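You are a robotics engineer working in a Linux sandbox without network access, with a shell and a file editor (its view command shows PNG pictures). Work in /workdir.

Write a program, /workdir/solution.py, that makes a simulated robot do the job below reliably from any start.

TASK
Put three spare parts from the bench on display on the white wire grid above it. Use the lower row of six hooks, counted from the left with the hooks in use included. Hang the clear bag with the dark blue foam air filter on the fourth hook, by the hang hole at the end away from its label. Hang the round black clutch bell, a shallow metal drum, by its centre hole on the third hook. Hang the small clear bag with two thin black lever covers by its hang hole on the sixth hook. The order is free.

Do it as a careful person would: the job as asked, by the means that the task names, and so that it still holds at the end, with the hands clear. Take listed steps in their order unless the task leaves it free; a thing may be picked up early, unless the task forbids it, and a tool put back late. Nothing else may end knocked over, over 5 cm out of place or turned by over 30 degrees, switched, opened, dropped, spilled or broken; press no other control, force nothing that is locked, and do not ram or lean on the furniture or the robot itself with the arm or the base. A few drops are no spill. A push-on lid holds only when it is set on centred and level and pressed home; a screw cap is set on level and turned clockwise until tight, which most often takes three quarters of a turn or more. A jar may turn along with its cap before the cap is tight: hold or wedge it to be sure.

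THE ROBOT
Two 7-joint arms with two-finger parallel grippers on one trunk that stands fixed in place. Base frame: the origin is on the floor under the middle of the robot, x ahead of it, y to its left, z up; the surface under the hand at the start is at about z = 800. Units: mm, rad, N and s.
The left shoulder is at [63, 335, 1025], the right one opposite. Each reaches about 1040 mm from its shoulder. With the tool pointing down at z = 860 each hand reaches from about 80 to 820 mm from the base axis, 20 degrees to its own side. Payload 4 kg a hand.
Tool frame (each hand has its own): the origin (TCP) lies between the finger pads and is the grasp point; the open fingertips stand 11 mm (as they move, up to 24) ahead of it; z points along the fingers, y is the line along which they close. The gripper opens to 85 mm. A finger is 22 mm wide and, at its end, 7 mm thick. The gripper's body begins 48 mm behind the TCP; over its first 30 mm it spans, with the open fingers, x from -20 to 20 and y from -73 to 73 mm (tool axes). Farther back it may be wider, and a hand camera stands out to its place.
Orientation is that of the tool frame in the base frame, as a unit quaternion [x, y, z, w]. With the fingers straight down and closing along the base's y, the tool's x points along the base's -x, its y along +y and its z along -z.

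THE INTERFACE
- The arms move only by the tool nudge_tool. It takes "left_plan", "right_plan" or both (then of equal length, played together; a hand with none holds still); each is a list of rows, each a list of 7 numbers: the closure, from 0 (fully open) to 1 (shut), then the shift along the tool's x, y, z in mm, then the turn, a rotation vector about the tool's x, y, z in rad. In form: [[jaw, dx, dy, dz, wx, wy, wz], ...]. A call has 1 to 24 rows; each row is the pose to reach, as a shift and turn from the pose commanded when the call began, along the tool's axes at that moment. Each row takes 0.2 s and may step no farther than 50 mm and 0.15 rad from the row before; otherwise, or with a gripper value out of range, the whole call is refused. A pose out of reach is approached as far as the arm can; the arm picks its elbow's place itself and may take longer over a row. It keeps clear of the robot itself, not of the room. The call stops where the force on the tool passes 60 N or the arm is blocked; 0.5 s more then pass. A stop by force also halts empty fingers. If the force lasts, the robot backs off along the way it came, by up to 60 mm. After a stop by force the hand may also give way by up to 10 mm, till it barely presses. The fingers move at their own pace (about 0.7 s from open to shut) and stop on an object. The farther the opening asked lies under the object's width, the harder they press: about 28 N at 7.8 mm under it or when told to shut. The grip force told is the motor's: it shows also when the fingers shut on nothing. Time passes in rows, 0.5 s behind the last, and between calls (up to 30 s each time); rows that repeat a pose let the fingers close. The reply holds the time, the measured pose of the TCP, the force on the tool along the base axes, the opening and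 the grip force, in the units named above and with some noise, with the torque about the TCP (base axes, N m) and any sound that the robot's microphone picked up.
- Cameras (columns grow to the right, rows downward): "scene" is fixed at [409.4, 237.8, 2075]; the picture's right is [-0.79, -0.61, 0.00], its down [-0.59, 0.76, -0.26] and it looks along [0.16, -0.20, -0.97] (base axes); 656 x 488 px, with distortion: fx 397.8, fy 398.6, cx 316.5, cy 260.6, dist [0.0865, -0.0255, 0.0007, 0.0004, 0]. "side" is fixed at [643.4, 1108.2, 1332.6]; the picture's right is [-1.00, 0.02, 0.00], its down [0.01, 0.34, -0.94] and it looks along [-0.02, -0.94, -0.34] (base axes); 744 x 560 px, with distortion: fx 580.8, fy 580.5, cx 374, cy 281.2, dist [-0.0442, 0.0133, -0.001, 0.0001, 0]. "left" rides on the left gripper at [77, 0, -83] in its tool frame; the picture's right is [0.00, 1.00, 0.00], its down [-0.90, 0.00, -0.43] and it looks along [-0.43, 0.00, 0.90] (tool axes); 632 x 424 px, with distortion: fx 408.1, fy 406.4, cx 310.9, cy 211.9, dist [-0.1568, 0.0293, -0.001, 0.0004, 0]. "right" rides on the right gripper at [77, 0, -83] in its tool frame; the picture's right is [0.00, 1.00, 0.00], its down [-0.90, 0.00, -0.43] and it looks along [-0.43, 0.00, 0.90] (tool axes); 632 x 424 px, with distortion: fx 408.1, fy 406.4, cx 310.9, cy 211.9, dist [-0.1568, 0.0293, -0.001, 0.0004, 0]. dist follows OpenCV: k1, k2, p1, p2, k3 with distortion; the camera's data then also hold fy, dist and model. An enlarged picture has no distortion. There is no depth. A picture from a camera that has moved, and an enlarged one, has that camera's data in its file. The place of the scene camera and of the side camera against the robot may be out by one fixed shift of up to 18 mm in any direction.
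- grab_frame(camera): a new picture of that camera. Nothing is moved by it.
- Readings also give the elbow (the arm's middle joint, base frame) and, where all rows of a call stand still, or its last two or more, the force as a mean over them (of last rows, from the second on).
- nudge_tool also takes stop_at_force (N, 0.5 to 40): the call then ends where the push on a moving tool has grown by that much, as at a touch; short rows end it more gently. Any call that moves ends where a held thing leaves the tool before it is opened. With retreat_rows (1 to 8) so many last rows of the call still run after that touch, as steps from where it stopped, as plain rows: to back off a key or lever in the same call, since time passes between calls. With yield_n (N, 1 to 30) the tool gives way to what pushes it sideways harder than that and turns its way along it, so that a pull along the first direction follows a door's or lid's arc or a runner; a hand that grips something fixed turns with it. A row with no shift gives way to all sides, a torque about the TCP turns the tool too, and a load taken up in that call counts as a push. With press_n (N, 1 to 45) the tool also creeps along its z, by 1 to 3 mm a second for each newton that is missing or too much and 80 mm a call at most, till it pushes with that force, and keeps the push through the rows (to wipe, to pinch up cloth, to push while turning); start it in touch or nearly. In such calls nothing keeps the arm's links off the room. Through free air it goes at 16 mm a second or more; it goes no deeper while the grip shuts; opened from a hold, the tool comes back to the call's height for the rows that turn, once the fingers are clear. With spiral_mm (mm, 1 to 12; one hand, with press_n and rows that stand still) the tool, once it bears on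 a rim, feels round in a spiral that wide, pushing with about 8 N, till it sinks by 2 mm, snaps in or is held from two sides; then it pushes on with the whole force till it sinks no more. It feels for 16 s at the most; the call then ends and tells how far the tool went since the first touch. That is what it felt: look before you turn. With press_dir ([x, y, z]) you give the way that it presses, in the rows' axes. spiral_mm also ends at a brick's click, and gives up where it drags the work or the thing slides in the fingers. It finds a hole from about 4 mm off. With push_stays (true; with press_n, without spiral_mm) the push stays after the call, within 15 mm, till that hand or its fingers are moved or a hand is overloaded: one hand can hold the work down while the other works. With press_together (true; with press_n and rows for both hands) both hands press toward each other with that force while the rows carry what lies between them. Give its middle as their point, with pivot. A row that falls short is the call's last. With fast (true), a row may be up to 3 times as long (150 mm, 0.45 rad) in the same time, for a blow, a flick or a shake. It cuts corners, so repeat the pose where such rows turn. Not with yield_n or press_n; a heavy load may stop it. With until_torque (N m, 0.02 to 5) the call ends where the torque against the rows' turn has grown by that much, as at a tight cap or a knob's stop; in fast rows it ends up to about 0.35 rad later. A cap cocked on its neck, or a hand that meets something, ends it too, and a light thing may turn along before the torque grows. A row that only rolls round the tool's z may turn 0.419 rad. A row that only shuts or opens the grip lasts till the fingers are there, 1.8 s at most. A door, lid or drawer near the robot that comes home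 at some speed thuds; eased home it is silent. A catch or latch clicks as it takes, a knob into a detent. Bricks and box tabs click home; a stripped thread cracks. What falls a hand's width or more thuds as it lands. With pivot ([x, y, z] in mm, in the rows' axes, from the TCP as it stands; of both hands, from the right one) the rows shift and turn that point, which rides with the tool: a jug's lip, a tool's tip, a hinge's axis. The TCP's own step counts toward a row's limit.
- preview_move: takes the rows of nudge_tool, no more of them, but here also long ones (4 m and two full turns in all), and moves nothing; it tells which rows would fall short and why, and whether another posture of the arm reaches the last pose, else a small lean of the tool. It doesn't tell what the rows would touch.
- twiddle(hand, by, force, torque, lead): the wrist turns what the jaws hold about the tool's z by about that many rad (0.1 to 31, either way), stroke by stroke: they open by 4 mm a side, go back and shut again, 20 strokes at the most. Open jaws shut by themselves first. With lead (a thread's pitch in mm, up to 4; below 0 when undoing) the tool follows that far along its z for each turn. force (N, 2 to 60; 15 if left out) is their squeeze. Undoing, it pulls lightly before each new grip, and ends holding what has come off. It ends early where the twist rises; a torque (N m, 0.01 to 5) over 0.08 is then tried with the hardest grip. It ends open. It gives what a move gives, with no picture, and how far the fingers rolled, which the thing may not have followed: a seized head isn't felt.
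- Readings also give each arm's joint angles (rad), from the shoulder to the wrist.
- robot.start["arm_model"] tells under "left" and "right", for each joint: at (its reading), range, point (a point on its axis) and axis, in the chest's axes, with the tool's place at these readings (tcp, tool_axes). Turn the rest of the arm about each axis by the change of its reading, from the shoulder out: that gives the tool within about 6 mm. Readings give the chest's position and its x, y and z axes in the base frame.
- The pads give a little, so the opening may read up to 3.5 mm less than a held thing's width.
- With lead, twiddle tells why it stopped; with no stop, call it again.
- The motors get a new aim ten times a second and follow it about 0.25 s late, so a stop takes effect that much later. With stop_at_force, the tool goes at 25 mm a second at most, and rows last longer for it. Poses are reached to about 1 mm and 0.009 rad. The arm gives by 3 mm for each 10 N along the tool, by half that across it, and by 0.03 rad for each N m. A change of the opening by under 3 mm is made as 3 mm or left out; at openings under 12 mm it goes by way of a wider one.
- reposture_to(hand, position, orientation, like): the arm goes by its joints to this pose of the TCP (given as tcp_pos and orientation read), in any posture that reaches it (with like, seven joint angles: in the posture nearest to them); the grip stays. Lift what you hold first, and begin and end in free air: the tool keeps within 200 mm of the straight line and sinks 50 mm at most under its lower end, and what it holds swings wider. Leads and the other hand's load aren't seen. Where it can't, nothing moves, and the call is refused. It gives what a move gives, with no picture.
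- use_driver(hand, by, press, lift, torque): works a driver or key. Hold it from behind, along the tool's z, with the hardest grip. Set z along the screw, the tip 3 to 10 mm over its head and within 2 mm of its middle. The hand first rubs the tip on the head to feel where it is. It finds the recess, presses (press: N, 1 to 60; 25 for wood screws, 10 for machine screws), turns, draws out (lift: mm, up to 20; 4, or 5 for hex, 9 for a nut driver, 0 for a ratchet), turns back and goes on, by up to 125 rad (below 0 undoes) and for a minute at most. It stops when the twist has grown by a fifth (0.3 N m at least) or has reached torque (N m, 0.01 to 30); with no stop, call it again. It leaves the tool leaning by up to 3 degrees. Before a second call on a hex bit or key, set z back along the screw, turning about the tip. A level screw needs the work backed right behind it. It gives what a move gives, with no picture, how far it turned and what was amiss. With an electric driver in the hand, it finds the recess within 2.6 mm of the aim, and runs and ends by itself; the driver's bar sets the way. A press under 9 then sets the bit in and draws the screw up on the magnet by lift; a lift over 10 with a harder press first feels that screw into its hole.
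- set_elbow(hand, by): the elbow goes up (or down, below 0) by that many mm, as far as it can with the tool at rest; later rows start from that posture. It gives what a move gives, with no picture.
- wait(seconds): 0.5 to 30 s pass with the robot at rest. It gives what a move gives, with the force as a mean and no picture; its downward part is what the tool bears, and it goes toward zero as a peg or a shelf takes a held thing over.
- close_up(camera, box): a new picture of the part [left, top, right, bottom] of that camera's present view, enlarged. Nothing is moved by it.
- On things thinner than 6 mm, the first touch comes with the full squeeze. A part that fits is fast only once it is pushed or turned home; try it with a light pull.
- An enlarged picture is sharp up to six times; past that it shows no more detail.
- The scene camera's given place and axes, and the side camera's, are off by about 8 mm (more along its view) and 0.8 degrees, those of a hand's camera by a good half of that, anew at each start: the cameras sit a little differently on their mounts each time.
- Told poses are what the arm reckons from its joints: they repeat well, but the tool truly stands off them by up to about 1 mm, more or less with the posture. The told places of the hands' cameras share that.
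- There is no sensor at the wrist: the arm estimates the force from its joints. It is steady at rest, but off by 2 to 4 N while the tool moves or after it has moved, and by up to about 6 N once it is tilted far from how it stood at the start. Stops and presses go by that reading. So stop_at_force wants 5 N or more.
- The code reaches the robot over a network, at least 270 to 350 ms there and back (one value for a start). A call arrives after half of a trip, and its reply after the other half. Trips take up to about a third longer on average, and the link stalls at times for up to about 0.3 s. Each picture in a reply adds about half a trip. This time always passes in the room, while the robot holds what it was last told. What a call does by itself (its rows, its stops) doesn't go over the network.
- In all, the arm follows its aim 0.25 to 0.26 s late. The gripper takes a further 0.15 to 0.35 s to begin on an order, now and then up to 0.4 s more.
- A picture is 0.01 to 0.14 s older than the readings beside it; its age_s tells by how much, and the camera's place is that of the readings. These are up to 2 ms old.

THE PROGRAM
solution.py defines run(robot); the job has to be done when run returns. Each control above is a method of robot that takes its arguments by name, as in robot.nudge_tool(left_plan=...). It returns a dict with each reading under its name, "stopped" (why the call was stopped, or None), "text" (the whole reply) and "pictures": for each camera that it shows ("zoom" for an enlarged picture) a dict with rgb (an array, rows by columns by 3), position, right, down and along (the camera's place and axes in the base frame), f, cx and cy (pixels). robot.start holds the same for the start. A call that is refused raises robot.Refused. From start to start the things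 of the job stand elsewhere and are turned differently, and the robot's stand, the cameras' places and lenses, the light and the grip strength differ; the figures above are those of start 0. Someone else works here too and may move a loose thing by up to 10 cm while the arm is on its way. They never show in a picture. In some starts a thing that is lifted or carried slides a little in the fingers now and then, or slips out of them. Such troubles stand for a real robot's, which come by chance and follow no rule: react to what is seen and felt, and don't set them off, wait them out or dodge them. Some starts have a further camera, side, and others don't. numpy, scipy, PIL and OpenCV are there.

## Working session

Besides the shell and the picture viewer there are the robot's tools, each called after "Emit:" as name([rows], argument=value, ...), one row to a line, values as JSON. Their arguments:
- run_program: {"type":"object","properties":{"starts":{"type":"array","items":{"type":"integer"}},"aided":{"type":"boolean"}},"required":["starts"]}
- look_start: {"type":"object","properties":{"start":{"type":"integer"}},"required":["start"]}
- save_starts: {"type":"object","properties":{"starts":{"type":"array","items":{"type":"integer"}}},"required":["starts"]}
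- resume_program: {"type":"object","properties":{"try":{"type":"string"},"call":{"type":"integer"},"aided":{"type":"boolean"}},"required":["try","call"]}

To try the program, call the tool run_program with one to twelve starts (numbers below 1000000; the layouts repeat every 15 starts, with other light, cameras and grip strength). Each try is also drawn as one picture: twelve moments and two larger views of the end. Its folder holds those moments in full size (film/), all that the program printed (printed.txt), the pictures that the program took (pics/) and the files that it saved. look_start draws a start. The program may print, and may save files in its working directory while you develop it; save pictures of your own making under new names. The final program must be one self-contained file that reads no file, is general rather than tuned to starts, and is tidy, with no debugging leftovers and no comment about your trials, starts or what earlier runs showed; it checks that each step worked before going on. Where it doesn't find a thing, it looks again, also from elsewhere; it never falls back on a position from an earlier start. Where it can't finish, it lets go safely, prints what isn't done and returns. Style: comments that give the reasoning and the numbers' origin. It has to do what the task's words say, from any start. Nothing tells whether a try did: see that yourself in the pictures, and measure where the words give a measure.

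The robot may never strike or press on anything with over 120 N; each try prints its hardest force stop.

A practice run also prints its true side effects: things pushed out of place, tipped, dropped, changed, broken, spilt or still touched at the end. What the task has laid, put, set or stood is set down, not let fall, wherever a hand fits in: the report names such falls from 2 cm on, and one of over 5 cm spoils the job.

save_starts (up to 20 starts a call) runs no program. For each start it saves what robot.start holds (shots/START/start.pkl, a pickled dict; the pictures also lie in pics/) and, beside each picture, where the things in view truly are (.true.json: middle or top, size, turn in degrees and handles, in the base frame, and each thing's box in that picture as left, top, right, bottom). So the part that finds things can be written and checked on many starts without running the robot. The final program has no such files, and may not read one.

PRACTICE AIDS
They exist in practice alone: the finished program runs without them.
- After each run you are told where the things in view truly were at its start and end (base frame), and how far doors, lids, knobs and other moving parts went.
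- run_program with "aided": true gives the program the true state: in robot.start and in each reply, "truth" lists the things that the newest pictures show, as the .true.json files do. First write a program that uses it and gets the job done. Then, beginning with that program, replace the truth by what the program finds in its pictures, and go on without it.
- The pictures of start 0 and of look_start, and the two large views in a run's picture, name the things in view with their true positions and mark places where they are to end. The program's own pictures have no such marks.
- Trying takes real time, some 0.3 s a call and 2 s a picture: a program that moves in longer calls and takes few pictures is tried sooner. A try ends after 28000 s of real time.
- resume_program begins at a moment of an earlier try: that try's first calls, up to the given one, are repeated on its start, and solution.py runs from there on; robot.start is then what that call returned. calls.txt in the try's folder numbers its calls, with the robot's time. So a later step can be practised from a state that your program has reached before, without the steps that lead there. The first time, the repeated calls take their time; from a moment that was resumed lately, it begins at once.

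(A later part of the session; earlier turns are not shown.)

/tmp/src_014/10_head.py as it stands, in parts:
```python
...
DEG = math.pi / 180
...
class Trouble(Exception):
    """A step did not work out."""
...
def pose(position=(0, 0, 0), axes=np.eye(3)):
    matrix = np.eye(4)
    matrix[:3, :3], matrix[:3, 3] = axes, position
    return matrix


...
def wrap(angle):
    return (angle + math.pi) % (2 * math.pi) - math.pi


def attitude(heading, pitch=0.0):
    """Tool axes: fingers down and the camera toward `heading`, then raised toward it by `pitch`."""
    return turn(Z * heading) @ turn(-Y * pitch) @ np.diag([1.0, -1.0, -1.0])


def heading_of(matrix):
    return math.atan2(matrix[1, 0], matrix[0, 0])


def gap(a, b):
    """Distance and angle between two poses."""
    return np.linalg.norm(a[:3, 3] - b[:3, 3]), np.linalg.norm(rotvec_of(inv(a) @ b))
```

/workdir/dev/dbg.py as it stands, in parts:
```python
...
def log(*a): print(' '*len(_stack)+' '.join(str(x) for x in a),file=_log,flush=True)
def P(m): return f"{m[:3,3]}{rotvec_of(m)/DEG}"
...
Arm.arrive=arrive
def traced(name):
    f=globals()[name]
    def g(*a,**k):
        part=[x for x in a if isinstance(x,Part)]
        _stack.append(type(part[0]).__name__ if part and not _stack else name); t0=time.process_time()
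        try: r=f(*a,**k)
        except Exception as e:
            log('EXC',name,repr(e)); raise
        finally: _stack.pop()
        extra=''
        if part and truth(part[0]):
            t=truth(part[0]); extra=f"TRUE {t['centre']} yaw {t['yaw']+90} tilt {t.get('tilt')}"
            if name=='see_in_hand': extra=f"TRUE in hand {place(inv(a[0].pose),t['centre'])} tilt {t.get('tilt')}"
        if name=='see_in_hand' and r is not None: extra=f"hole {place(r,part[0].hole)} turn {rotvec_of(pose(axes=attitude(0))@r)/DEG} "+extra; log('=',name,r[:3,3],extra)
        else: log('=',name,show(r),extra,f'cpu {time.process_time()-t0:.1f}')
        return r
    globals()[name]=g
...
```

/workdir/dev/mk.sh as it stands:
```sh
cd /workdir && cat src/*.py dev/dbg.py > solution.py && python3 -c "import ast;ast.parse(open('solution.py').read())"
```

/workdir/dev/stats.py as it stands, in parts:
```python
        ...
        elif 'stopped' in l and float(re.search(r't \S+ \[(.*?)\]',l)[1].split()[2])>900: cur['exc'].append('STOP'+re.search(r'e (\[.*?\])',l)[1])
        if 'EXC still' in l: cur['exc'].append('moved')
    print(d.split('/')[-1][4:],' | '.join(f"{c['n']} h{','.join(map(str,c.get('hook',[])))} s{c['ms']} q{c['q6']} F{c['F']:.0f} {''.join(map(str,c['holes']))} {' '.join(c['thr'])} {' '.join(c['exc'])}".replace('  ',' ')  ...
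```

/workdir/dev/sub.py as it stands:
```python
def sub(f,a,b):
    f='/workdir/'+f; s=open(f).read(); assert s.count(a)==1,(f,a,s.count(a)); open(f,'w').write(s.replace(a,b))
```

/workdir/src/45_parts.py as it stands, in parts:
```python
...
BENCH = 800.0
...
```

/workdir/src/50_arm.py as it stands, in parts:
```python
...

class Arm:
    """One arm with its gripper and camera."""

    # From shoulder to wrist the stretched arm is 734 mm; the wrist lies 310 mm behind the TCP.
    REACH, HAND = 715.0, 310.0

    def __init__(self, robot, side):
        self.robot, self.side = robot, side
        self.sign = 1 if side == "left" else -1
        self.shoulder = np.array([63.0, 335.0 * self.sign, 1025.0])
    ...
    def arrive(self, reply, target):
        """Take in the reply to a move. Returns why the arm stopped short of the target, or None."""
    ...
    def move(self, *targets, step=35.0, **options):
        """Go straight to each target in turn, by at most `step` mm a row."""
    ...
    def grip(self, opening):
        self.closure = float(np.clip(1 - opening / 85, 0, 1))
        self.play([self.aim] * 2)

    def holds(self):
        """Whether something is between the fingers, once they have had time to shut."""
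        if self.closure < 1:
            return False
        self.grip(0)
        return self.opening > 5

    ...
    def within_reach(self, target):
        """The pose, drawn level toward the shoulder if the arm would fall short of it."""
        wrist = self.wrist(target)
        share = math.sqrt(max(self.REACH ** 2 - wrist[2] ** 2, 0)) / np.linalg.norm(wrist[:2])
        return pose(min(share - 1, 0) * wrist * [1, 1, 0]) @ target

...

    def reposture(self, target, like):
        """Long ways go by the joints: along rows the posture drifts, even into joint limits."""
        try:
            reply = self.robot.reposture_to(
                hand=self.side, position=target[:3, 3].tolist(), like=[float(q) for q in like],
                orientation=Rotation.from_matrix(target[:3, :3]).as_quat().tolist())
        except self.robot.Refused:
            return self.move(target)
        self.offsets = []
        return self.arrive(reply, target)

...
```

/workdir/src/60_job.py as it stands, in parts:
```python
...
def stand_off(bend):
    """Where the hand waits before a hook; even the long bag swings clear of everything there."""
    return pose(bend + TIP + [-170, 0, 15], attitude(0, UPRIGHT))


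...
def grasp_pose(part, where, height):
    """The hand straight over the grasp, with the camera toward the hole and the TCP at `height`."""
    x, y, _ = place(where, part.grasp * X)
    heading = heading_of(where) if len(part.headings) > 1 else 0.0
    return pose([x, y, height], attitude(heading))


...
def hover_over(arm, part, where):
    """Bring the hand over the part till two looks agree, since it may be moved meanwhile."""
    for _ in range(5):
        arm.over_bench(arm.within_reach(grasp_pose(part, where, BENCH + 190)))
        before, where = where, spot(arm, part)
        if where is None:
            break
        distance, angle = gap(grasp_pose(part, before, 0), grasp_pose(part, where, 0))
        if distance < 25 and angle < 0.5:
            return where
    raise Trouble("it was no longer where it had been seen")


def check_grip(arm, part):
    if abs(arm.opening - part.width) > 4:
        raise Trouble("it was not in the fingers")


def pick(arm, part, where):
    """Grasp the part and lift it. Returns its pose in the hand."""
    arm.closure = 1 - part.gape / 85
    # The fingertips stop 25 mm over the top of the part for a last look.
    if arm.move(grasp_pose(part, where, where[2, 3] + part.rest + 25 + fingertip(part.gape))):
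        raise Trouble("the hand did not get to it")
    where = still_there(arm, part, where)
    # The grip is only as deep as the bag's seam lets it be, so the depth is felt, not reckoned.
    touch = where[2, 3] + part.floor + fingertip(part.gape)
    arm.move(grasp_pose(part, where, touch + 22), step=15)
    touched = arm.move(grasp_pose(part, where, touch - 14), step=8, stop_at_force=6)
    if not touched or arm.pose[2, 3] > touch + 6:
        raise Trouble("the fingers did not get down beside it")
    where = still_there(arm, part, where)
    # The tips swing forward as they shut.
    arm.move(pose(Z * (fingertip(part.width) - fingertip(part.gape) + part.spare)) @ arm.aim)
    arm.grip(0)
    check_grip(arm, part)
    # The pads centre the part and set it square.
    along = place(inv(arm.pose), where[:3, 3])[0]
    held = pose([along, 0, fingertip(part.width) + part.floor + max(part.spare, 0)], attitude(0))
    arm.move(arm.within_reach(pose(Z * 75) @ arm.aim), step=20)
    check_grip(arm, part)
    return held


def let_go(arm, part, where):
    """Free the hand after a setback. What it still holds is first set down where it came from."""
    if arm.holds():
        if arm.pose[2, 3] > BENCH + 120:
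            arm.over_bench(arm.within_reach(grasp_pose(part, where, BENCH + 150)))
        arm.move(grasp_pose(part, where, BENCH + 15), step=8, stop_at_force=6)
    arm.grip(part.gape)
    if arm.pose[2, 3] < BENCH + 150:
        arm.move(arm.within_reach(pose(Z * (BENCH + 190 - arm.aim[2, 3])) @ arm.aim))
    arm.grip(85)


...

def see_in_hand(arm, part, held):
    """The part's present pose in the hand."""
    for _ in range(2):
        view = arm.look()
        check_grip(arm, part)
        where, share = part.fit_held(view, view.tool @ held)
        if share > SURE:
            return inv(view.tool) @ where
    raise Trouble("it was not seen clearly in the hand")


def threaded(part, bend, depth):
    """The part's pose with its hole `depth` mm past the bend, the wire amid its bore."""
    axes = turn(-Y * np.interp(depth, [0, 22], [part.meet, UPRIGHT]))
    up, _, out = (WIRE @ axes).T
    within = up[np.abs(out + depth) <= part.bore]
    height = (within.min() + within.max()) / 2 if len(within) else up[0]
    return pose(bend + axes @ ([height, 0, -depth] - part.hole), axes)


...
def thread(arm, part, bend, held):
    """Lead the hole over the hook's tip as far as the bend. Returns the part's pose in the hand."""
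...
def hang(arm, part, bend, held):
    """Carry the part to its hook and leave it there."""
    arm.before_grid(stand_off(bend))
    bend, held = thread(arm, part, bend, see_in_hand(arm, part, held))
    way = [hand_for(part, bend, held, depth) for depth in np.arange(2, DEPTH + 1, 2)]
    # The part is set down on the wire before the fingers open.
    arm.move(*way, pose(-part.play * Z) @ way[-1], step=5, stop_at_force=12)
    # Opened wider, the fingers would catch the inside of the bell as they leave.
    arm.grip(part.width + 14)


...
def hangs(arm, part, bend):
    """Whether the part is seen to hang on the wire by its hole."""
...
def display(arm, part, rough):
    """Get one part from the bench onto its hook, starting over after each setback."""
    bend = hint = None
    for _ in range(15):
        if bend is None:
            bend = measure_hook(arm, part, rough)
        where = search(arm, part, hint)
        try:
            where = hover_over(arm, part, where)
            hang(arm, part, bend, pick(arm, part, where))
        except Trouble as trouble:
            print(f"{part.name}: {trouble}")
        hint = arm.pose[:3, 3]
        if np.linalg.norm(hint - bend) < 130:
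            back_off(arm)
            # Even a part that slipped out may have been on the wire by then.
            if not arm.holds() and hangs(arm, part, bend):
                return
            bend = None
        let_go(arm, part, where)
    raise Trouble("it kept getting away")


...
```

```bash
cd /workdir && python3 - <<'E'
exec(open('dev/sub.py').read())
s=open('src/50_arm.py').read()
s=s.replace('''class Arm:
    """One arm''','''# The TCP's height for looking down at a part, and for turning with one in the hand.
HOVER = BENCH + 190


def turning_place(target):
    """The pose, drawn back and up so that the hand can swing between hanging down and level.

    By the arm model a bag's corner then dips by up to 115 mm and swings out by up to 280.
    """
    x, y, z = target[:3, 3]
    return pose([min(x, 560), y, max(z, HOVER)], target[:3, :3])


class Arm:
    """One arm''')
s=s[:s.index('    def reposture(')]+'''    def points_down(self):
        return self.pose[2, 2] < -math.cos(25 * DEG)

    def reposture(self, target, like):
        """Long ways go by the joints: along rows the posture drifts, even into joint limits."""
        try:
            reply = self.robot.reposture_to(
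                hand=self.side, position=target[:3, 3].tolist(), like=[float(q) for q in like],
                orientation=Rotation.from_matrix(target[:3, :3]).as_quat().tolist())
        except self.robot.Refused:
            return self.move(target)
        self.offsets = []
        return self.arrive(reply, target)

    def over_bench(self, target):
        """Go to a pose with the fingers down, elbow up and the last joint taking the heading."""
        bearing = self.bearing(target)
        roll = np.clip(wrap(heading_of(target) - bearing), -2.9, 2.9)
        like = [-self.sign * bearing, 0.5, 0, 1.5, 0, 1.1, -self.sign * roll]
        if not self.points_down() and gap(target, turning_place(target))[0] > 50:
            self.reposture(turning_place(target), like)
        return self.reposture(target, like)

    def before_grid(self, target):
        """Go to a pose that faces the wall with the elbow swung out, so that the wrist stays bent."""
        if self.points_down() and gap(self.aim, turning_place(self.aim))[0] > 5:
            self.move(turning_place(self.aim), step=20)
        if self.holds() or self.closure < 1:
            self.reposture(target, [-self.sign * self.bearing(target) - 0.6, 0.7, -1.0, 1.7, -1.2, -0.9, 1.7])

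    def park(self):
        """Out to the arm's own side, clear of the other arm and of the work."""
        return self.over_bench(pose([380, 480 * self.sign, 1100], attitude(0)))
'''
s=s.replace('''        if self.points_down() and gap(self.aim, turning_place(self.aim))[0] > 5:
            self.move(turning_place(self.aim), step=20)
        if self.holds() or self.closure < 1:
            self.reposture(target, [-self.sign * self.bearing(target) - 0.6, 0.7, -1.0, 1.7, -1.2, -0.9, 1.7])
''','''        if self.points_down() and gap(self.aim, turning_place(self.aim))[0] > 5:
            if stopped := self.move(turning_place(self.aim), step=20):
                return stopped
        return self.reposture(target, [-self.sign * self.bearing(target) - 0.6, 0.7, -1.0, 1.7, -1.2, -0.9, 1.7])
''')
open('src/50_arm.py','w').write(s)
sub('src/60_job.py','''    arm.move(arm.within_reach(pose(Z * 75) @ arm.aim), step=20)
    check_grip(arm, part)
    return held
''','''    arm.move(arm.within_reach(pose(Z * 75) @ arm.aim), step=20)
    lifted = see_in_hand(arm, part, held)
    # The grip is only 7 to 14 mm deep. A part that has sunk in it is better set down than carried.
    if lifted[2, 3] > held[2, 3] + 3:
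        raise Trouble("it slid toward the fingertips")
    return lifted
''')
sub('src/60_job.py','grasp_pose(part, where, BENCH + 190)','grasp_pose(part, where, HOVER)')
sub('src/60_job.py','''        if arm.pose[2, 3] > BENCH + 120:
            arm.over_bench(arm.within_reach(grasp_pose(part, where, BENCH + 150)))
        arm.move(grasp_pose(part, where, BENCH + 15), step=8, stop_at_force=6)
    arm.grip(part.gape)
    if arm.pose[2, 3] < BENCH + 150:
        arm.move(arm.within_reach(pose(Z * (BENCH + 190 - arm.aim[2, 3])) @ arm.aim))
''','''        if arm.pose[2, 3] > BENCH + 120:
            arm.over_bench(arm.within_reach(grasp_pose(part, where, HOVER)))
        arm.move(grasp_pose(part, where, BENCH + 60), step=20, stop_at_force=6)
        arm.move(grasp_pose(part, where, BENCH + 15), step=8, stop_at_force=6)
    arm.grip(part.gape)
    if arm.pose[2, 3] < HOVER:
        arm.move(arm.within_reach(pose(Z * (HOVER - arm.aim[2, 3])) @ arm.aim))
''')
sub('src/60_job.py','''        arm.move(grasp_pose(part, where, BENCH + 60), step=20, stop_at_force=6)
''','')
sub('src/60_job.py','''    arm.before_grid(stand_off(bend))
    bend, held = thread(arm, part, bend, see_in_hand(arm, part, held))
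''','''    if arm.before_grid(stand_off(bend)):
        raise Trouble("it did not get to the grid")
    bend, held = thread(arm, part, bend, see_in_hand(arm, part, held))
''')
sub('src/60_job.py','''            if not arm.holds() and hangs(arm, part, bend):
                return
            bend = None
''','''            hung = not arm.holds() and hangs(arm, part, bend)
            arm.move(stand_off(bend))
            if hung:
                return
            bend = None
''')
E
sed -n '/^def pick/,/^# ---.*hanging/p' src/60_job.py; grep -n "set down\|BENCH + 15" src/60_job.py
```

```text
def pick(arm, part, where):
    """Grasp the part and lift it. Returns its pose in the hand."""
    arm.closure = 1 - part.gape / 85
    # The fingertips stop 25 mm over the top of the part for a last look.
    if arm.move(grasp_pose(part, where, where[2, 3] + part.rest + 25 + fingertip(part.gape))):
        raise Trouble("the hand did not get to it")
    where = still_there(arm, part, where)
    # The grip is only as deep as the bag's seam lets it be, so the depth is felt, not reckoned.
    touch = where[2, 3] + part.floor + fingertip(part.gape)
    arm.move(grasp_pose(part, where, touch + 22), step=15)
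    touched = arm.move(grasp_pose(part, where, touch - 14), step=8, stop_at_force=6)
    if not touched or arm.pose[2, 3] > touch + 6:
        raise Trouble("the fingers did not get down beside it")
    where = still_there(arm, part, where)
    # The tips swing forward as they shut.
    arm.move(pose(Z * (fingertip(part.width) - fingertip(part.gape) + part.spare)) @ arm.aim)
    arm.grip(0)
    check_grip(arm, part)
    # The pads centre the part and set it square.
    along = place(inv(arm.pose), where[:3, 3])[0]
    held = pose([along, 0, fingertip(part.width) + part.floor + max(part.spare, 0)], attitude(0))
    arm.move(arm.within_reach(pose(Z * 75) @ arm.aim), step=20)
    lifted = see_in_hand(arm, part, held)
    # The grip is only 7 to 14 mm deep. A part that has sunk in it is better set down than carried.
    if lifted[2, 3] > held[2, 3] + 3:
        raise Trouble("it slid toward the fingertips")
    return lifted


def let_go(arm, part, where):
    """Free the hand after a setback. What it still holds is first set down where it came from."""
    if arm.holds():
        if arm.pose[2, 3] > BENCH + 120:
            arm.over_bench(arm.within_reach(grasp_pose(part, where, HOVER)))
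        arm.move(grasp_pose(part, where, BENCH + 15), step=8, stop_at_force=6)
    arm.grip(part.gape)
    if arm.pose[2, 3] < HOVER:
        arm.move(arm.within_reach(pose(Z * (HOVER - arm.aim[2, 3])) @ arm.aim))
    arm.grip(85)


# ------------------------------------------------------------------ hanging a part up
159:    # The grip is only 7 to 14 mm deep. A part that has sunk in it is better set down than carried.
166:    """Free the hand after a setback. What it still holds is first set down where it came from."""
170:        arm.move(grasp_pose(part, where, BENCH + 15), step=8, stop_at_force=6)
253:    # The part is set down on the wire before the fingers open.
```

```bash
cd /workdir && python3 - <<'E'
exec(open('dev/sub.py').read())
sub('src/50_arm.py','''        if self.points_down() and gap(self.aim, turning_place(self.aim))[0] > 5:
            if stopped := self.move(turning_place(self.aim), step=20):
                return stopped
        return self.reposture(target, [-self.sign * self.bearing(target) - 0.6, 0.7, -1.0, 1.7, -1.2, -0.9, 1.7])
''','''        clear, stopped = self.within_reach(turning_place(self.aim)), None
        if self.points_down() and gap(self.aim, clear)[0] > 5:
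            stopped = self.move(clear, step=20)
        like = [-self.sign * self.bearing(target) - 0.6, 0.7, -1.0, 1.7, -1.2, -0.9, 1.7]
        return stopped or self.reposture(target, like)
''')
sub('src/50_arm.py','dips by up to 115 mm','dips by up to 120 mm')
s=open('src/60_job.py').read()
a=s.index('def see_in_hand('); b=s.index('def threaded(')
f=s[a:b]; s=s[:a]+s[b:]
s=s.replace('def pick(arm',f+'def pick(arm')
open('src/60_job.py','w').write(s)
sub('dev/dbg.py',"def traced(name):",'''_mv=Arm.move
def move(self,*a,**k):
    import sys
    if sys._getframe(1).f_code.co_name=='reposture': log('REFUSED',P(self.aim),P(a[0]))
    return _mv(self,*a,**k)
Arm.move=move
def traced(name):''')
sub('dev/stats.py',"        if 'EXC still' in l: cur['exc'].append('moved')","""        if 'EXC still' in l: cur['exc'].append('moved')
        if 'REFUSED' in l: cur['exc'].append('REFUSED')
        if 'EXC pick' in l and 'slid' in l: cur['exc'].append('slid')
        if 'EXC see_in' in l and 'clearly' in l: cur['exc'].append('unclear')
        if 'EXC thread' in l and 'over the hook' in l: cur['exc'].append('MISS')""")
E
sh dev/mk.sh; python3 -c "import ast;ast.parse(open('solution.py').read())"
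```

```text
(no output)
```

Emit:
run_program(starts=[105,112,3,27,117,118,119,120,121,122,123,124], aided=false)

```text
start 105: the program ran to its end; ended at 347 s after 166 calls; force stops 0; side effects: none; picture: runs/022_start105/film.png
truly, at the start (base frame, mm): air filter pack middle [546.0, 310.0, 808.0], turned -90.0 degrees; fourth lower bench hook top [980.0, 75.0, 1130.0], turned -90.0 degrees; clutch bell middle [331.0, 458.0, 812.0], turned 50.0 degrees; third lower bench hook top [980.0, 225.0, 1130.0], turned -90.0 degrees; lever cover pack middle [322.0, -79.0, 808.0], turned -111.0 degrees; sixth lower bench hook top [980.0, -225.0, 1130.0], turned -90.0 degrees
truly, at the end (base frame, mm): air filter pack middle [965.0, 75.0, 1027.0], turned -90.0 degrees; fourth lower bench hook top [980.0, 75.0, 1130.0], turned -90.0 degrees; clutch bell middle [962.0, 225.0, 1123.0], turned 90.0 degrees; third lower bench hook top [980.0, 225.0, 1130.0], turned -90.0 degrees; lever cover pack middle [965.0, -225.0, 1065.0], turned -90.0 degrees; sixth lower bench hook top [980.0, -225.0, 1130.0], turned -90.0 degrees; front brake pad pack middle [557.0, 457.0, 805.0], turned -87.0 degrees; bearing pack middle [549.0, 609.0, 806.0], turned -93.0 degrees; indicator bulb middle [650.0, -476.0, 832.0], turned -180.0 degrees; indicator bulb middle [650.0, -511.0, 832.0], turned -180.0 degrees; blackened bulb middle [650.0, -546.0, 832.0], turned -180.0 degrees; bulb rack middle [650.0, -530.0, 812.0], turned 180.0 degrees; stock slip pad middle [525.0, 780.0, 804.0], turned -87.0 degrees
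truly, parts that move: degreaser spray bottle trigger turns from 0 (shut) to 20 (open) degrees: -0 at the start, -0 to -0 on the way, -0 at the end; tester power switch turns from -12 (shut) to 12 (open) degrees: -12 at the start, -12 to -12 on the way, -12 at the end; test button slides from 0 (shut) to 4 (open) mm: -0 at the start, -0 to -0 on the way, -0 at the end
the bag with the air filter: seen hanging on hook 4
the clutch bell: seen hanging on hook 3
the bag of lever covers: seen hanging on hook 6

start 112: the program ran to its end; ended at 526 s after 260 calls; force stops 0; side effects: none; picture: runs/022_start112/film.png
truly, at the start (base frame, mm): air filter pack middle [532.0, 310.0, 808.0], turned -90.0 degrees; fourth lower bench hook top [980.0, 75.0, 1130.0], turned -90.0 degrees; clutch bell middle [340.0, 463.0, 812.0], turned 45.0 degrees; third lower bench hook top [980.0, 225.0, 1130.0], turned -90.0 degrees; lever cover pack middle [350.0, -64.0, 808.0], turned -52.0 degrees; sixth lower bench hook top [980.0, -225.0, 1130.0], turned -90.0 degrees
truly, at the end (base frame, mm): air filter pack middle [966.0, 75.0, 1027.0], turned -90.0 degrees; fourth lower bench hook top [980.0, 75.0, 1130.0], turned -90.0 degrees; clutch bell middle [961.0, 225.0, 1123.0], turned 90.0 degrees; third lower bench hook top [980.0, 225.0, 1130.0], turned -90.0 degrees; lever cover pack middle [923.0, -208.0, 808.0], turned -170.0 degrees; sixth lower bench hook top [980.0, -225.0, 1130.0], turned -90.0 degrees; front brake pad pack middle [543.0, 456.0, 805.0], turned -87.0 degrees; bearing pack middle [535.0, 609.0, 806.0], turned -93.0 degrees; indicator bulb middle [650.0, -476.0, 832.0], turned 180.0 degrees; indicator bulb middle [650.0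, -511.0, 832.0], turned 180.0 degrees; blackened bulb middle [650.0, -546.0, 832.0], turned 180.0 degrees; bulb rack middle [650.0, -530.0, 812.0], turned 180.0 degrees; stock slip pad middle [511.0, 780.0, 804.0], turned -87.0 degrees
truly, parts that move: degreaser spray bottle trigger turns from 0 (shut) to 20 (open) degrees: -0 at the start, -0 to -0 on the way, -0 at the end; tester power switch turns from -12 (shut) to 12 (open) degrees: -12 at the start, -12 to -12 on the way, -12 at the end; test button slides from 0 (shut) to 4 (open) mm: -0 at the start, -0 to -0 on the way, -0 at the end
the bag with the air filter: it slid toward the fingertips
the bag with the air filter: seen hanging on hook 4
the clutch bell: seen hanging on hook 3
the bag of lever covers: it was not in the fingers
the bag of lever covers: it was not found on the bench
the bag of lever covers: it was not found on the bench
NOT DONE: the bag of lever covers is not on hook 6

start 3: the program ran to its end; ended at 1263 s after 725 calls; force stops 0; side effects: none; picture: runs/022_start3/film.png
truly, at the start (base frame, mm): air filter pack middle [624.0, 269.0, 808.0], turned 93.0 degrees; fourth lower bench hook top [980.0, 25.0, 1130.0], turned -90.0 degrees; clutch bell middle [305.0, 363.0, 812.0], turned 163.0 degrees; third lower bench hook top [980.0, 175.0, 1130.0], turned -90.0 degrees; lever cover pack middle [383.0, 54.0, 808.0], turned -81.0 degrees; sixth lower bench hook top [980.0, -275.0, 1130.0], turned -90.0 degrees
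truly, at the end (base frame, mm): air filter pack middle [964.0, 25.0, 1027.0], turned -90.0 degrees; fourth lower bench hook top [980.0, 25.0, 1130.0], turned -90.0 degrees; clutch bell middle [961.0, 174.0, 1123.0], turned 90.0 degrees; third lower bench hook top [980.0, 175.0, 1130.0], turned -90.0 degrees; lever cover pack middle [502.0, 83.0, 820.0], turned -85.0 degrees; sixth lower bench hook top [980.0, -275.0, 1130.0], turned -90.0 degrees; bearing pack middle [578.0, 559.0, 806.0], turned -93.0 degrees; front brake pad pack middle [586.0, 406.0, 805.0], turned -87.0 degrees; indicator bulb middle [650.0, -526.0, 832.0], turned 180.0 degrees; indicator bulb middle [650.0, -561.0, 832.0], turned 180.0 degrees; blackened bulb middle [650.0, -596.0, 832.0], turned 180.0 degrees; bulb rack middle [650.0, -580.0, 812.0], turned 180.0 degrees; stock slip pad middle [554.0, 730.0, 804.0], turned -87.0 degrees; sundries drawer middle [443.0, -382.0, 679.0], slid to 0.0 (shut 0.0, open 330.0); brakes drawer middle [443.0, 581.0, 679.0], slid to 0.0 (shut 0.0, open 330.0)
truly, parts that move: sundries drawer slides from 0 (shut) to 330 (open) mm: 0 at the start, 0 to 0 on the way, 0 at the end; brakes drawer slides from 0 (shut) to 330 (open) mm: 0 at the start, 0 to 0 on the way, 0 at the end; degreaser spray bottle trigger turns from 0 (shut) to 20 (open) degrees: -0 at the start, -0 to -0 on the way, -0 at the end; tester power switch turns from -12 (shut) to 12 (open) degrees: -12 at the start, -12 to -12 on the way, -12 at the end; plugs drawer slides from 0 (shut) to 330 (open) mm: 0 at the start, 0 to 0 on the way, 0 at the end; test button slides from 0 (shut) to 4 (open) mm: -0 at the start, -0 to -0 on the way, -0 at the end
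the bag with the air filter: it slid toward the fingertips
the bag with the air filter: it no longer lay under the hand
the bag with the air filter: seen hanging on hook 4
the clutch bell: seen hanging on hook 3
the bag of lever covers: it was not seen clearly in the hand
the bag of lever covers: it did not get to the grid
the bag of lever covers: it slid toward the fingertips
the bag of lever covers: it slid toward the fingertips
the bag of lever covers: it slid toward the fingertips
the bag of lever covers: it slid toward the fingertips
the bag of lever covers: it slid toward the fingertips
the bag of lever covers: it slid toward the fingertips
the bag of lever covers: it slid toward the fingertips
the bag of lever covers: it slid toward the fingertips
the bag of lever covers: it slid toward the fingertips
the bag of lever covers: it slid toward the fingertips
the bag of lever covers: it no longer lay under the hand
the bag of lever covers: it no longer lay under the hand
the bag of lever covers: it no longer lay under the hand
the bag of lever covers: it kept getting away
the bag of lever covers: it slid toward the fingertips
the bag of lever covers: it no longer lay under the hand
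the bag of lever covers: it slid toward the fingertips
the bag of lever covers: it no longer lay under the hand
the bag of lever covers: it slid toward the fingertips
the bag of lever covers: it no longer lay under the hand
the bag of lever covers: it slid toward the fingertips
the bag of lever covers: it no longer lay under the hand
the bag of lever covers: it no longer lay under the hand
the bag of lever covers: it slid toward the fingertips
the bag of lever covers: it no longer lay under the hand
the bag of lever covers: it slid toward the fingertips
the bag of lever covers: it slid toward the fingertips
the bag of lever covers: it slid toward the fingertips
the bag of lever covers: it no longer lay under the hand
the bag of lever covers: it kept getting away
NOT DONE: the bag of lever covers is not on hook 6

start 27: the program ran to its end; ended at 401 s after 193 calls; force stops 0; side effects: none; picture: runs/022_start27/film.png
truly, at the start (base frame, mm): air filter pack middle [531.0, 360.0, 808.0], turned -90.0 degrees; fourth lower bench hook top [980.0, 125.0, 1130.0], turned -90.0 degrees; clutch bell middle [379.0, 152.0, 812.0], turned -83.0 degrees; third lower bench hook top [980.0, 275.0, 1130.0], turned -90.0 degrees; lever cover pack middle [436.0, -46.0, 808.0], turned -15.0 degrees; sixth lower bench hook top [980.0, -175.0, 1130.0], turned -90.0 degrees
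truly, at the end (base frame, mm): air filter pack middle [963.0, 125.0, 1027.0], turned -90.0 degrees; fourth lower bench hook top [980.0, 125.0, 1130.0], turned -90.0 degrees; clutch bell middle [962.0, 274.0, 1123.0], turned -90.0 degrees; third lower bench hook top [980.0, 275.0, 1130.0], turned -90.0 degrees; lever cover pack middle [965.0, -175.0, 1065.0], turned -90.0 degrees; sixth lower bench hook top [980.0, -175.0, 1130.0], turned -90.0 degrees; front brake pad pack middle [542.0, 506.0, 805.0], turned -87.0 degrees; bearing pack middle [534.0, 659.0, 806.0], turned -93.0 degrees; blackened bulb middle [650.0, -496.0, 832.0], turned 180.0 degrees; indicator bulb middle [650.0, -461.0, 832.0], turned 180.0 degrees; indicator bulb middle [650.0, -426.0, 832.0], turned 180.0 degrees; bulb rack middle [650.0, -480.0, 812.0], turned 180.0 degrees; 743 drive belt pack middle [572.0, 211.0, 811.0], turned -83.0 degrees
truly, parts that move: degreaser spray bottle trigger turns from 0 (shut) to 20 (open) degrees: -0 at the start, -0 to -0 on the way, -0 at the end; tester power switch turns from -12 (shut) to 12 (open) degrees: -12 at the start, -12 to -12 on the way, -12 at the end; test button slides from 0 (shut) to 4 (open) mm: -0 at the start, -0 to -0 on the way, -0 at the end
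the bag with the air filter: seen hanging on hook 4
the clutch bell: it no longer lay under the hand
the clutch bell: it slid toward the fingertips
the clutch bell: seen hanging on hook 3
the bag of lever covers: seen hanging on hook 6

start 117: the program ran to its end; ended at 340 s after 160 calls; force stops 0; side effects: none; picture: runs/022_start117/film.png
truly, at the start (base frame, mm): air filter pack middle [531.0, 360.0, 808.0], turned -90.0 degrees; fourth lower bench hook top [980.0, 125.0, 1130.0], turned -90.0 degrees; clutch bell middle [379.0, 152.0, 812.0], turned -83.0 degrees; third lower bench hook top [980.0, 275.0, 1130.0], turned -90.0 degrees; lever cover pack middle [436.0, -46.0, 808.0], turned -15.0 degrees; sixth lower bench hook top [980.0, -175.0, 1130.0], turned -90.0 degrees
truly, at the end (base frame, mm): air filter pack middle [965.0, 125.0, 1027.0], turned -90.0 degrees; fourth lower bench hook top [980.0, 125.0, 1130.0], turned -90.0 degrees; clutch bell middle [962.0, 274.0, 1123.0], turned -91.0 degrees; third lower bench hook top [980.0, 275.0, 1130.0], turned -90.0 degrees; lever cover pack middle [965.0, -175.0, 1065.0], turned -90.0 degrees; sixth lower bench hook top [980.0, -175.0, 1130.0], turned -90.0 degrees; front brake pad pack middle [542.0, 506.0, 805.0], turned -87.0 degrees; bearing pack middle [534.0, 659.0, 806.0], turned -93.0 degrees; blackened bulb middle [650.0, -496.0, 832.0], turned 180.0 degrees; indicator bulb middle [650.0, -461.0, 832.0], turned 180.0 degrees; indicator bulb middle [650.0, -426.0, 832.0], turned 180.0 degrees; bulb rack middle [650.0, -480.0, 812.0], turned 180.0 degrees; 743 drive belt pack middle [572.0, 211.0, 811.0], turned -83.0 degrees
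truly, parts that move: degreaser spray bottle trigger turns from 0 (shut) to 20 (open) degrees: -0 at the start, -0 to -0 on the way, -0 at the end; tester power switch turns from -12 (shut) to 12 (open) degrees: -12 at the start, -12 to -12 on the way, -12 at the end; test button slides from 0 (shut) to 4 (open) mm: -0 at the start, -0 to -0 on the way, -0 at the end; plugs drawer slides from 0 (shut) to 330 (open) mm: 0 at the start, 0 to 0 on the way, 0 at the end; sundries drawer slides from 0 (shut) to 330 (open) mm: 0 at the start, 0 to 0 on the way, 0 at the end
the bag with the air filter: seen hanging on hook 4
the clutch bell: seen hanging on hook 3
the bag of lever covers: seen hanging on hook 6

start 118: the program ran to its end; ended at 378 s after 168 calls; force stops 0; side effects: none; picture: runs/022_start118/film.png
truly, at the start (base frame, mm): air filter pack middle [583.0, 310.0, 808.0], turned -90.0 degrees; fourth lower bench hook top [980.0, 75.0, 1130.0], turned -90.0 degrees; clutch bell middle [312.0, 451.0, 812.0], turned 71.0 degrees; third lower bench hook top [980.0, 225.0, 1130.0], turned -90.0 degrees; lever cover pack middle [356.0, -67.0, 808.0], turned -15.0 degrees; sixth lower bench hook top [980.0, -225.0, 1130.0], turned -90.0 degrees
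truly, at the end (base frame, mm): air filter pack middle [964.0, 75.0, 1027.0], turned -90.0 degrees; fourth lower bench hook top [980.0, 75.0, 1130.0], turned -90.0 degrees; clutch bell middle [961.0, 224.0, 1123.0], turned 90.0 degrees; third lower bench hook top [980.0, 225.0, 1130.0], turned -90.0 degrees; lever cover pack middle [965.0, -225.0, 1065.0], turned -90.0 degrees; sixth lower bench hook top [980.0, -225.0, 1130.0], turned -90.0 degrees; front brake pad pack middle [594.0, 456.0, 805.0], turned -87.0 degrees; indicator bulb middle [650.0, -476.0, 832.0], turned 180.0 degrees; bearing pack middle [586.0, 609.0, 806.0], turned -93.0 degrees; indicator bulb middle [650.0, -511.0, 832.0], turned 180.0 degrees; blackened bulb middle [650.0, -546.0, 832.0], turned 180.0 degrees; bulb rack middle [650.0, -530.0, 812.0], turned 180.0 degrees
truly, parts that move: degreaser spray bottle trigger turns from 0 (shut) to 20 (open) degrees: -0 at the start, -0 to -0 on the way, -0 at the end; tester power switch turns from -12 (shut) to 12 (open) degrees: -12 at the start, -12 to -12 on the way, -12 at the end; test button slides from 0 (shut) to 4 (open) mm: -0 at the start, -0 to -0 on the way, -0 at the end
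the bag with the air filter: seen hanging on hook 4
the clutch bell: seen hanging on hook 3
the bag of lever covers: seen hanging on hook 6

start 119: the program ran to its end; ended at 363 s after 163 calls; force stops 0; side effects: none; picture: runs/022_start119/film.png
truly, at the start (base frame, mm): air filter pack middle [523.0, 310.0, 808.0], turned -90.0 degrees; fourth lower bench hook top [980.0, 75.0, 1130.0], turned -90.0 degrees; clutch bell middle [308.0, 345.0, 812.0], turned -110.0 degrees; third lower bench hook top [980.0, 225.0, 1130.0], turned -90.0 degrees; lever cover pack middle [434.0, -38.0, 808.0], turned 109.0 degrees; sixth lower bench hook top [980.0, -225.0, 1130.0], turned -90.0 degrees
truly, at the end (base frame, mm): air filter pack middle [964.0, 75.0, 1027.0], turned -90.0 degrees; fourth lower bench hook top [980.0, 75.0, 1130.0], turned -90.0 degrees; clutch bell middle [962.0, 225.0, 1123.0], turned -90.0 degrees; third lower bench hook top [980.0, 225.0, 1130.0], turned -90.0 degrees; lever cover pack middle [964.0, -225.0, 1065.0], turned -90.0 degrees; sixth lower bench hook top [980.0, -225.0, 1130.0], turned -90.0 degrees; front brake pad pack middle [534.0, 456.0, 805.0], turned -87.0 degrees; bearing pack middle [526.0, 609.0, 806.0], turned -93.0 degrees; indicator bulb middle [650.0, -476.0, 832.0], turned 180.0 degrees; indicator bulb middle [650.0, -511.0, 832.0], turned 180.0 degrees; blackened bulb middle [650.0, -546.0, 832.0], turned 180.0 degrees; bulb rack middle [650.0, -530.0, 812.0], turned 180.0 degrees; stock slip pad middle [502.0, 780.0, 804.0], turned -87.0 degrees
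truly, parts that move: degreaser spray bottle trigger turns from 0 (shut) to 20 (open) degrees: -0 at the start, -0 to -0 on the way, -0 at the end; tester power switch turns from -12 (shut) to 12 (open) degrees: -12 at the start, -12 to -12 on the way, -12 at the end; test button slides from 0 (shut) to 4 (open) mm: -0 at the start, -0 to -0 on the way, -0 at the end
the bag with the air filter: seen hanging on hook 4
the clutch bell: seen hanging on hook 3
the bag of lever covers: seen hanging on hook 6

start 120: the program ran to its end; ended at 387 s after 186 calls; force stops 0; side effects: none; picture: runs/022_start120/film.png
truly, at the start (base frame, mm): air filter pack middle [546.0, 310.0, 808.0], turned -90.0 degrees; fourth lower bench hook top [980.0, 75.0, 1130.0], turned -90.0 degrees; clutch bell middle [331.0, 458.0, 812.0], turned 50.0 degrees; third lower bench hook top [980.0, 225.0, 1130.0], turned -90.0 degrees; lever cover pack middle [322.0, -79.0, 808.0], turned -111.0 degrees; sixth lower bench hook top [980.0, -225.0, 1130.0], turned -90.0 degrees
truly, at the end (base frame, mm): air filter pack middle [965.0, 75.0, 1027.0], turned -90.0 degrees; fourth lower bench hook top [980.0, 75.0, 1130.0], turned -90.0 degrees; clutch bell middle [961.0, 225.0, 1123.0], turned 90.0 degrees; third lower bench hook top [980.0, 225.0, 1130.0], turned -90.0 degrees; lever cover pack middle [965.0, -225.0, 1065.0], turned -90.0 degrees; sixth lower bench hook top [980.0, -225.0, 1130.0], turned -90.0 degrees; front brake pad pack middle [557.0, 456.0, 805.0], turned -87.0 degrees; bearing pack middle [549.0, 609.0, 806.0], turned -93.0 degrees; indicator bulb middle [650.0, -476.0, 832.0], turned 180.0 degrees; indicator bulb middle [650.0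, -511.0, 832.0], turned 180.0 degrees; blackened bulb middle [650.0, -546.0, 832.0], turned 180.0 degrees; bulb rack middle [650.0, -530.0, 812.0], turned 180.0 degrees; stock slip pad middle [525.0, 780.0, 804.0], turned -87.0 degrees
truly, parts that move: degreaser spray bottle trigger turns from 0 (shut) to 20 (open) degrees: -0 at the start, -0 to -0 on the way, -0 at the end; tester power switch turns from -12 (shut) to 12 (open) degrees: -12 at the start, -12 to -12 on the way, -12 at the end; test button slides from 0 (shut) to 4 (open) mm: -0 at the start, -0 to -0 on the way, -0 at the end
the bag with the air filter: it slid toward the fingertips
the bag with the air filter: seen hanging on hook 4
the clutch bell: seen hanging on hook 3
the bag of lever covers: seen hanging on hook 6

start 121: the program ran to its end; ended at 1078 s after 492 calls; force stops 0; side effects: none; picture: runs/022_start121/film.png
truly, at the start (base frame, mm): air filter pack middle [498.0, 310.0, 808.0], turned -90.0 degrees; fourth lower bench hook top [980.0, 75.0, 1130.0], turned -90.0 degrees; clutch bell middle [315.0, 276.0, 812.0], turned -17.0 degrees; third lower bench hook top [980.0, 225.0, 1130.0], turned -90.0 degrees; lever cover pack middle [426.0, 17.0, 808.0], turned -96.0 degrees; sixth lower bench hook top [980.0, -225.0, 1130.0], turned -90.0 degrees; 743 drive belt pack middle [539.0, 161.0, 811.0], turned -83.0 degrees
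truly, at the end (base frame, mm): air filter pack middle [964.0, 75.0, 1027.0], turned -90.0 degrees; fourth lower bench hook top [980.0, 75.0, 1130.0], turned -90.0 degrees; clutch bell middle [961.0, 225.0, 1123.0], turned -90.0 degrees; third lower bench hook top [980.0, 225.0, 1130.0], turned -90.0 degrees; lever cover pack middle [782.0, -178.0, 813.0], turned 0.0 degrees; sixth lower bench hook top [980.0, -225.0, 1130.0], turned -90.0 degrees; front brake pad pack middle [509.0, 456.0, 805.0], turned -87.0 degrees; bearing pack middle [501.0, 609.0, 806.0], turned -93.0 degrees; indicator bulb middle [650.0, -476.0, 832.0], turned 180.0 degrees; indicator bulb middle [650.0, -511.0, 832.0], turned 180.0 degrees; blackened bulb middle [650.0, -546.0, 832.0], turned 180.0 degrees; bulb rack middle [650.0, -530.0, 812.0], turned 180.0 degrees
truly, parts that move: degreaser spray bottle trigger turns from 0 (shut) to 20 (open) degrees: -0 at the start, -0 to -0 on the way, -0 at the end; tester power switch turns from -12 (shut) to 12 (open) degrees: -12 at the start, -12 to -12 on the way, -12 at the end; test button slides from 0 (shut) to 4 (open) mm: -0 at the start, -0 to -0 on the way, -0 at the end
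the bag with the air filter: it did not get to the grid
the bag with the air filter: seen hanging on hook 4
the clutch bell: seen hanging on hook 3
the bag of lever covers: it did not get to the grid
the bag of lever covers: the hand did not get to it
the bag of lever covers: the hand did not get to it
the bag of lever covers: the hand did not get to it
the bag of lever covers: the hand did not get to it
the bag of lever covers: the hand did not get to it
the bag of lever covers: the hand did not get to it
the bag of lever covers: the hand did not get to it
the bag of lever covers: the hand did not get to it
the bag of lever covers: the hand did not get to it
the bag of lever covers: the hand did not get to it
the bag of lever covers: the hand did not get to it
the bag of lever covers: the hand did not get to it
the bag of lever covers: the hand did not get to it
the bag of lever covers: the hand did not get to it
the bag of lever covers: it kept getting away
the bag of lever covers: the hand did not get to it
the bag of lever covers: the hand did not get to it
the bag of lever covers: the hand did not get to it
the bag of lever covers: the hand did not get to it
the bag of lever covers: the hand did not get to it
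the bag of lever covers: the hand did not get to it
the bag of lever covers: the hand did not get to it
the bag of lever covers: the hand did not get to it
the bag of lever covers: the hand did not get to it
the bag of lever covers: the hand did not get to it
the bag of lever covers: the hand did not get to it
the bag of lever covers: the hand did not get to it
the bag of lever covers: the hand did not get to it
the bag of lever covers: the hand did not get to it
the bag of lever covers: the hand did not get to it
the bag of lever covers: it kept getting away
NOT DONE: the bag of lever covers is not on hook 6

start 122: the program ran to its end; ended at 370 s after 181 calls; force stops 0; side effects: none; picture: runs/022_start122/film.png
truly, at the start (base frame, mm): air filter pack middle [625.0, 360.0, 808.0], turned -90.0 degrees; fourth lower bench hook top [1030.0, 125.0, 1130.0], turned -90.0 degrees; clutch bell middle [401.0, 407.0, 812.0], turned -115.0 degrees; third lower bench hook top [1030.0, 275.0, 1130.0], turned -90.0 degrees; lever cover pack middle [371.0, 181.0, 808.0], turned -10.0 degrees; sixth lower bench hook top [1030.0, -175.0, 1130.0], turned -90.0 degrees
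truly, at the end (base frame, mm): air filter pack middle [1016.0, 125.0, 1027.0], turned -90.0 degrees; fourth lower bench hook top [1030.0, 125.0, 1130.0], turned -90.0 degrees; clutch bell middle [1011.0, 275.0, 1123.0], turned -90.0 degrees; third lower bench hook top [1030.0, 275.0, 1130.0], turned -90.0 degrees; lever cover pack middle [1014.0, -175.0, 1065.0], turned -90.0 degrees; sixth lower bench hook top [1030.0, -175.0, 1130.0], turned -90.0 degrees; front brake pad pack middle [636.0, 506.0, 805.0], turned -87.0 degrees; blackened bulb middle [700.0, -497.0, 832.0], turned 180.0 degrees; indicator bulb middle [700.0, -462.0, 832.0], turned 180.0 degrees; indicator bulb middle [700.0, -427.0, 832.0], turned 180.0 degrees; bearing pack middle [628.0, 659.0, 806.0], turned -93.0 degrees; bulb rack middle [700.0, -480.0, 812.0], turned 180.0 degrees
truly, parts that move: degreaser spray bottle trigger turns from 0 (shut) to 20 (open) degrees: -0 at the start, -0 to -0 on the way, -0 at the end; tester power switch turns from -12 (shut) to 12 (open) degrees: -12 at the start, -12 to -12 on the way, -12 at the end; test button slides from 0 (shut) to 4 (open) mm: -0 at the start, -0 to -0 on the way, -0 at the end; plugs drawer slides from 0 (shut) to 330 (open) mm: 0 at the start, 0 to 0 on the way, 0 at the end
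the bag with the air filter: it was not in the fingers
the bag with the air filter: seen hanging on hook 4
the clutch bell: seen hanging on hook 3
the bag of lever covers: seen hanging on hook 6

start 123: the program ran to its end; ended at 401 s after 194 calls; force stops 0; side effects: none; picture: runs/022_start123/film.png
truly, at the start (base frame, mm): air filter pack middle [624.0, 269.0, 808.0], turned 93.0 degrees; fourth lower bench hook top [980.0, 25.0, 1130.0], turned -90.0 degrees; clutch bell middle [305.0, 363.0, 812.0], turned 163.0 degrees; third lower bench hook top [980.0, 175.0, 1130.0], turned -90.0 degrees; lever cover pack middle [383.0, 54.0, 808.0], turned -81.0 degrees; sixth lower bench hook top [980.0, -275.0, 1130.0], turned -90.0 degrees
truly, at the end (base frame, mm): air filter pack middle [962.0, 25.0, 1027.0], turned -90.0 degrees; fourth lower bench hook top [980.0, 25.0, 1130.0], turned -90.0 degrees; clutch bell middle [961.0, 175.0, 1123.0], turned 90.0 degrees; third lower bench hook top [980.0, 175.0, 1130.0], turned -90.0 degrees; lever cover pack middle [964.0, -275.0, 1065.0], turned -90.0 degrees; sixth lower bench hook top [980.0, -275.0, 1130.0], turned -90.0 degrees; bearing pack middle [578.0, 559.0, 806.0], turned -93.0 degrees; front brake pad pack middle [586.0, 406.0, 805.0], turned -87.0 degrees; indicator bulb middle [650.0, -526.0, 832.0], turned 180.0 degrees; indicator bulb middle [650.0, -561.0, 832.0], turned 180.0 degrees; blackened bulb middle [650.0, -596.0, 832.0], turned 180.0 degrees; bulb rack middle [650.0, -580.0, 812.0], turned 180.0 degrees; stock slip pad middle [554.0, 730.0, 804.0], turned -87.0 degrees
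truly, parts that move: sundries drawer slides from 0 (shut) to 330 (open) mm: 0 at the start, 0 to 0 on the way, 0 at the end; degreaser spray bottle trigger turns from 0 (shut) to 20 (open) degrees: -0 at the start, -0 to -0 on the way, -0 at the end; tester power switch turns from -12 (shut) to 12 (open) degrees: -12 at the start, -12 to -12 on the way, -12 at the end; brakes drawer slides from 0 (shut) to 330 (open) mm: 0 at the start, 0 to 0 on the way, 0 at the end; test button slides from 0 (shut) to 4 (open) mm: -0 at the start, -0 to -0 on the way, -0 at the end
the bag with the air filter: it no longer lay under the hand
the bag with the air filter: seen hanging on hook 4
the clutch bell: it was not in the fingers
the clutch bell: seen hanging on hook 3
the bag of lever covers: seen hanging on hook 6

start 124: the program ran to its end; ended at 396 s after 195 calls; force stops 0; side effects: none; picture: runs/022_start124/film.png
truly, at the start (base frame, mm): air filter pack middle [517.0, 310.0, 808.0], turned -90.0 degrees; fourth lower bench hook top [980.0, 75.0, 1130.0], turned -90.0 degrees; clutch bell middle [293.0, 363.0, 812.0], turned 15.0 degrees; third lower bench hook top [980.0, 225.0, 1130.0], turned -90.0 degrees; lever cover pack middle [383.0, -108.0, 808.0], turned -11.0 degrees; sixth lower bench hook top [980.0, -225.0, 1130.0], turned -90.0 degrees; 743 drive belt pack middle [558.0, 161.0, 811.0], turned -83.0 degrees
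truly, at the end (base frame, mm): air filter pack middle [964.0, 75.0, 1027.0], turned -90.0 degrees; fourth lower bench hook top [980.0, 75.0, 1130.0], turned -90.0 degrees; clutch bell middle [958.0, 225.0, 1123.0], turned 90.0 degrees; third lower bench hook top [980.0, 225.0, 1130.0], turned -90.0 degrees; lever cover pack middle [965.0, -225.0, 1065.0], turned -90.0 degrees; sixth lower bench hook top [980.0, -225.0, 1130.0], turned -90.0 degrees; front brake pad pack middle [528.0, 457.0, 805.0], turned -87.0 degrees; bearing pack middle [520.0, 609.0, 806.0], turned -93.0 degrees; indicator bulb middle [650.0, -476.0, 832.0], turned -180.0 degrees; indicator bulb middle [650.0, -511.0, 832.0], turned -180.0 degrees; blackened bulb middle [650.0, -546.0, 832.0], turned -180.0 degrees; bulb rack middle [650.0, -530.0, 812.0], turned 180.0 degrees; stock slip pad middle [496.0, 780.0, 804.0], turned -87.0 degrees
truly, parts that move: degreaser spray bottle trigger turns from 0 (shut) to 20 (open) degrees: -0 at the start, -0 to -0 on the way, -0 at the end; tester power switch turns from -12 (shut) to 12 (open) degrees: -12 at the start, -12 to -12 on the way, -12 at the end; test button slides from 0 (shut) to 4 (open) mm: -0 at the start, -0 to -0 on the way, -0 at the end; plugs drawer slides from 0 (shut) to 330 (open) mm: 0 at the start, 0 to 0 on the way, 0 at the end; brakes drawer slides from 0 (shut) to 330 (open) mm: 0 at the start, 0 to 0 on the way, 0 at the end
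the bag with the air filter: it no longer lay under the hand
the bag with the air filter: seen hanging on hook 4
the clutch bell: it slid toward the fingertips
the clutch bell: seen hanging on hook 3
the bag of lever covers: seen hanging on hook 6
```

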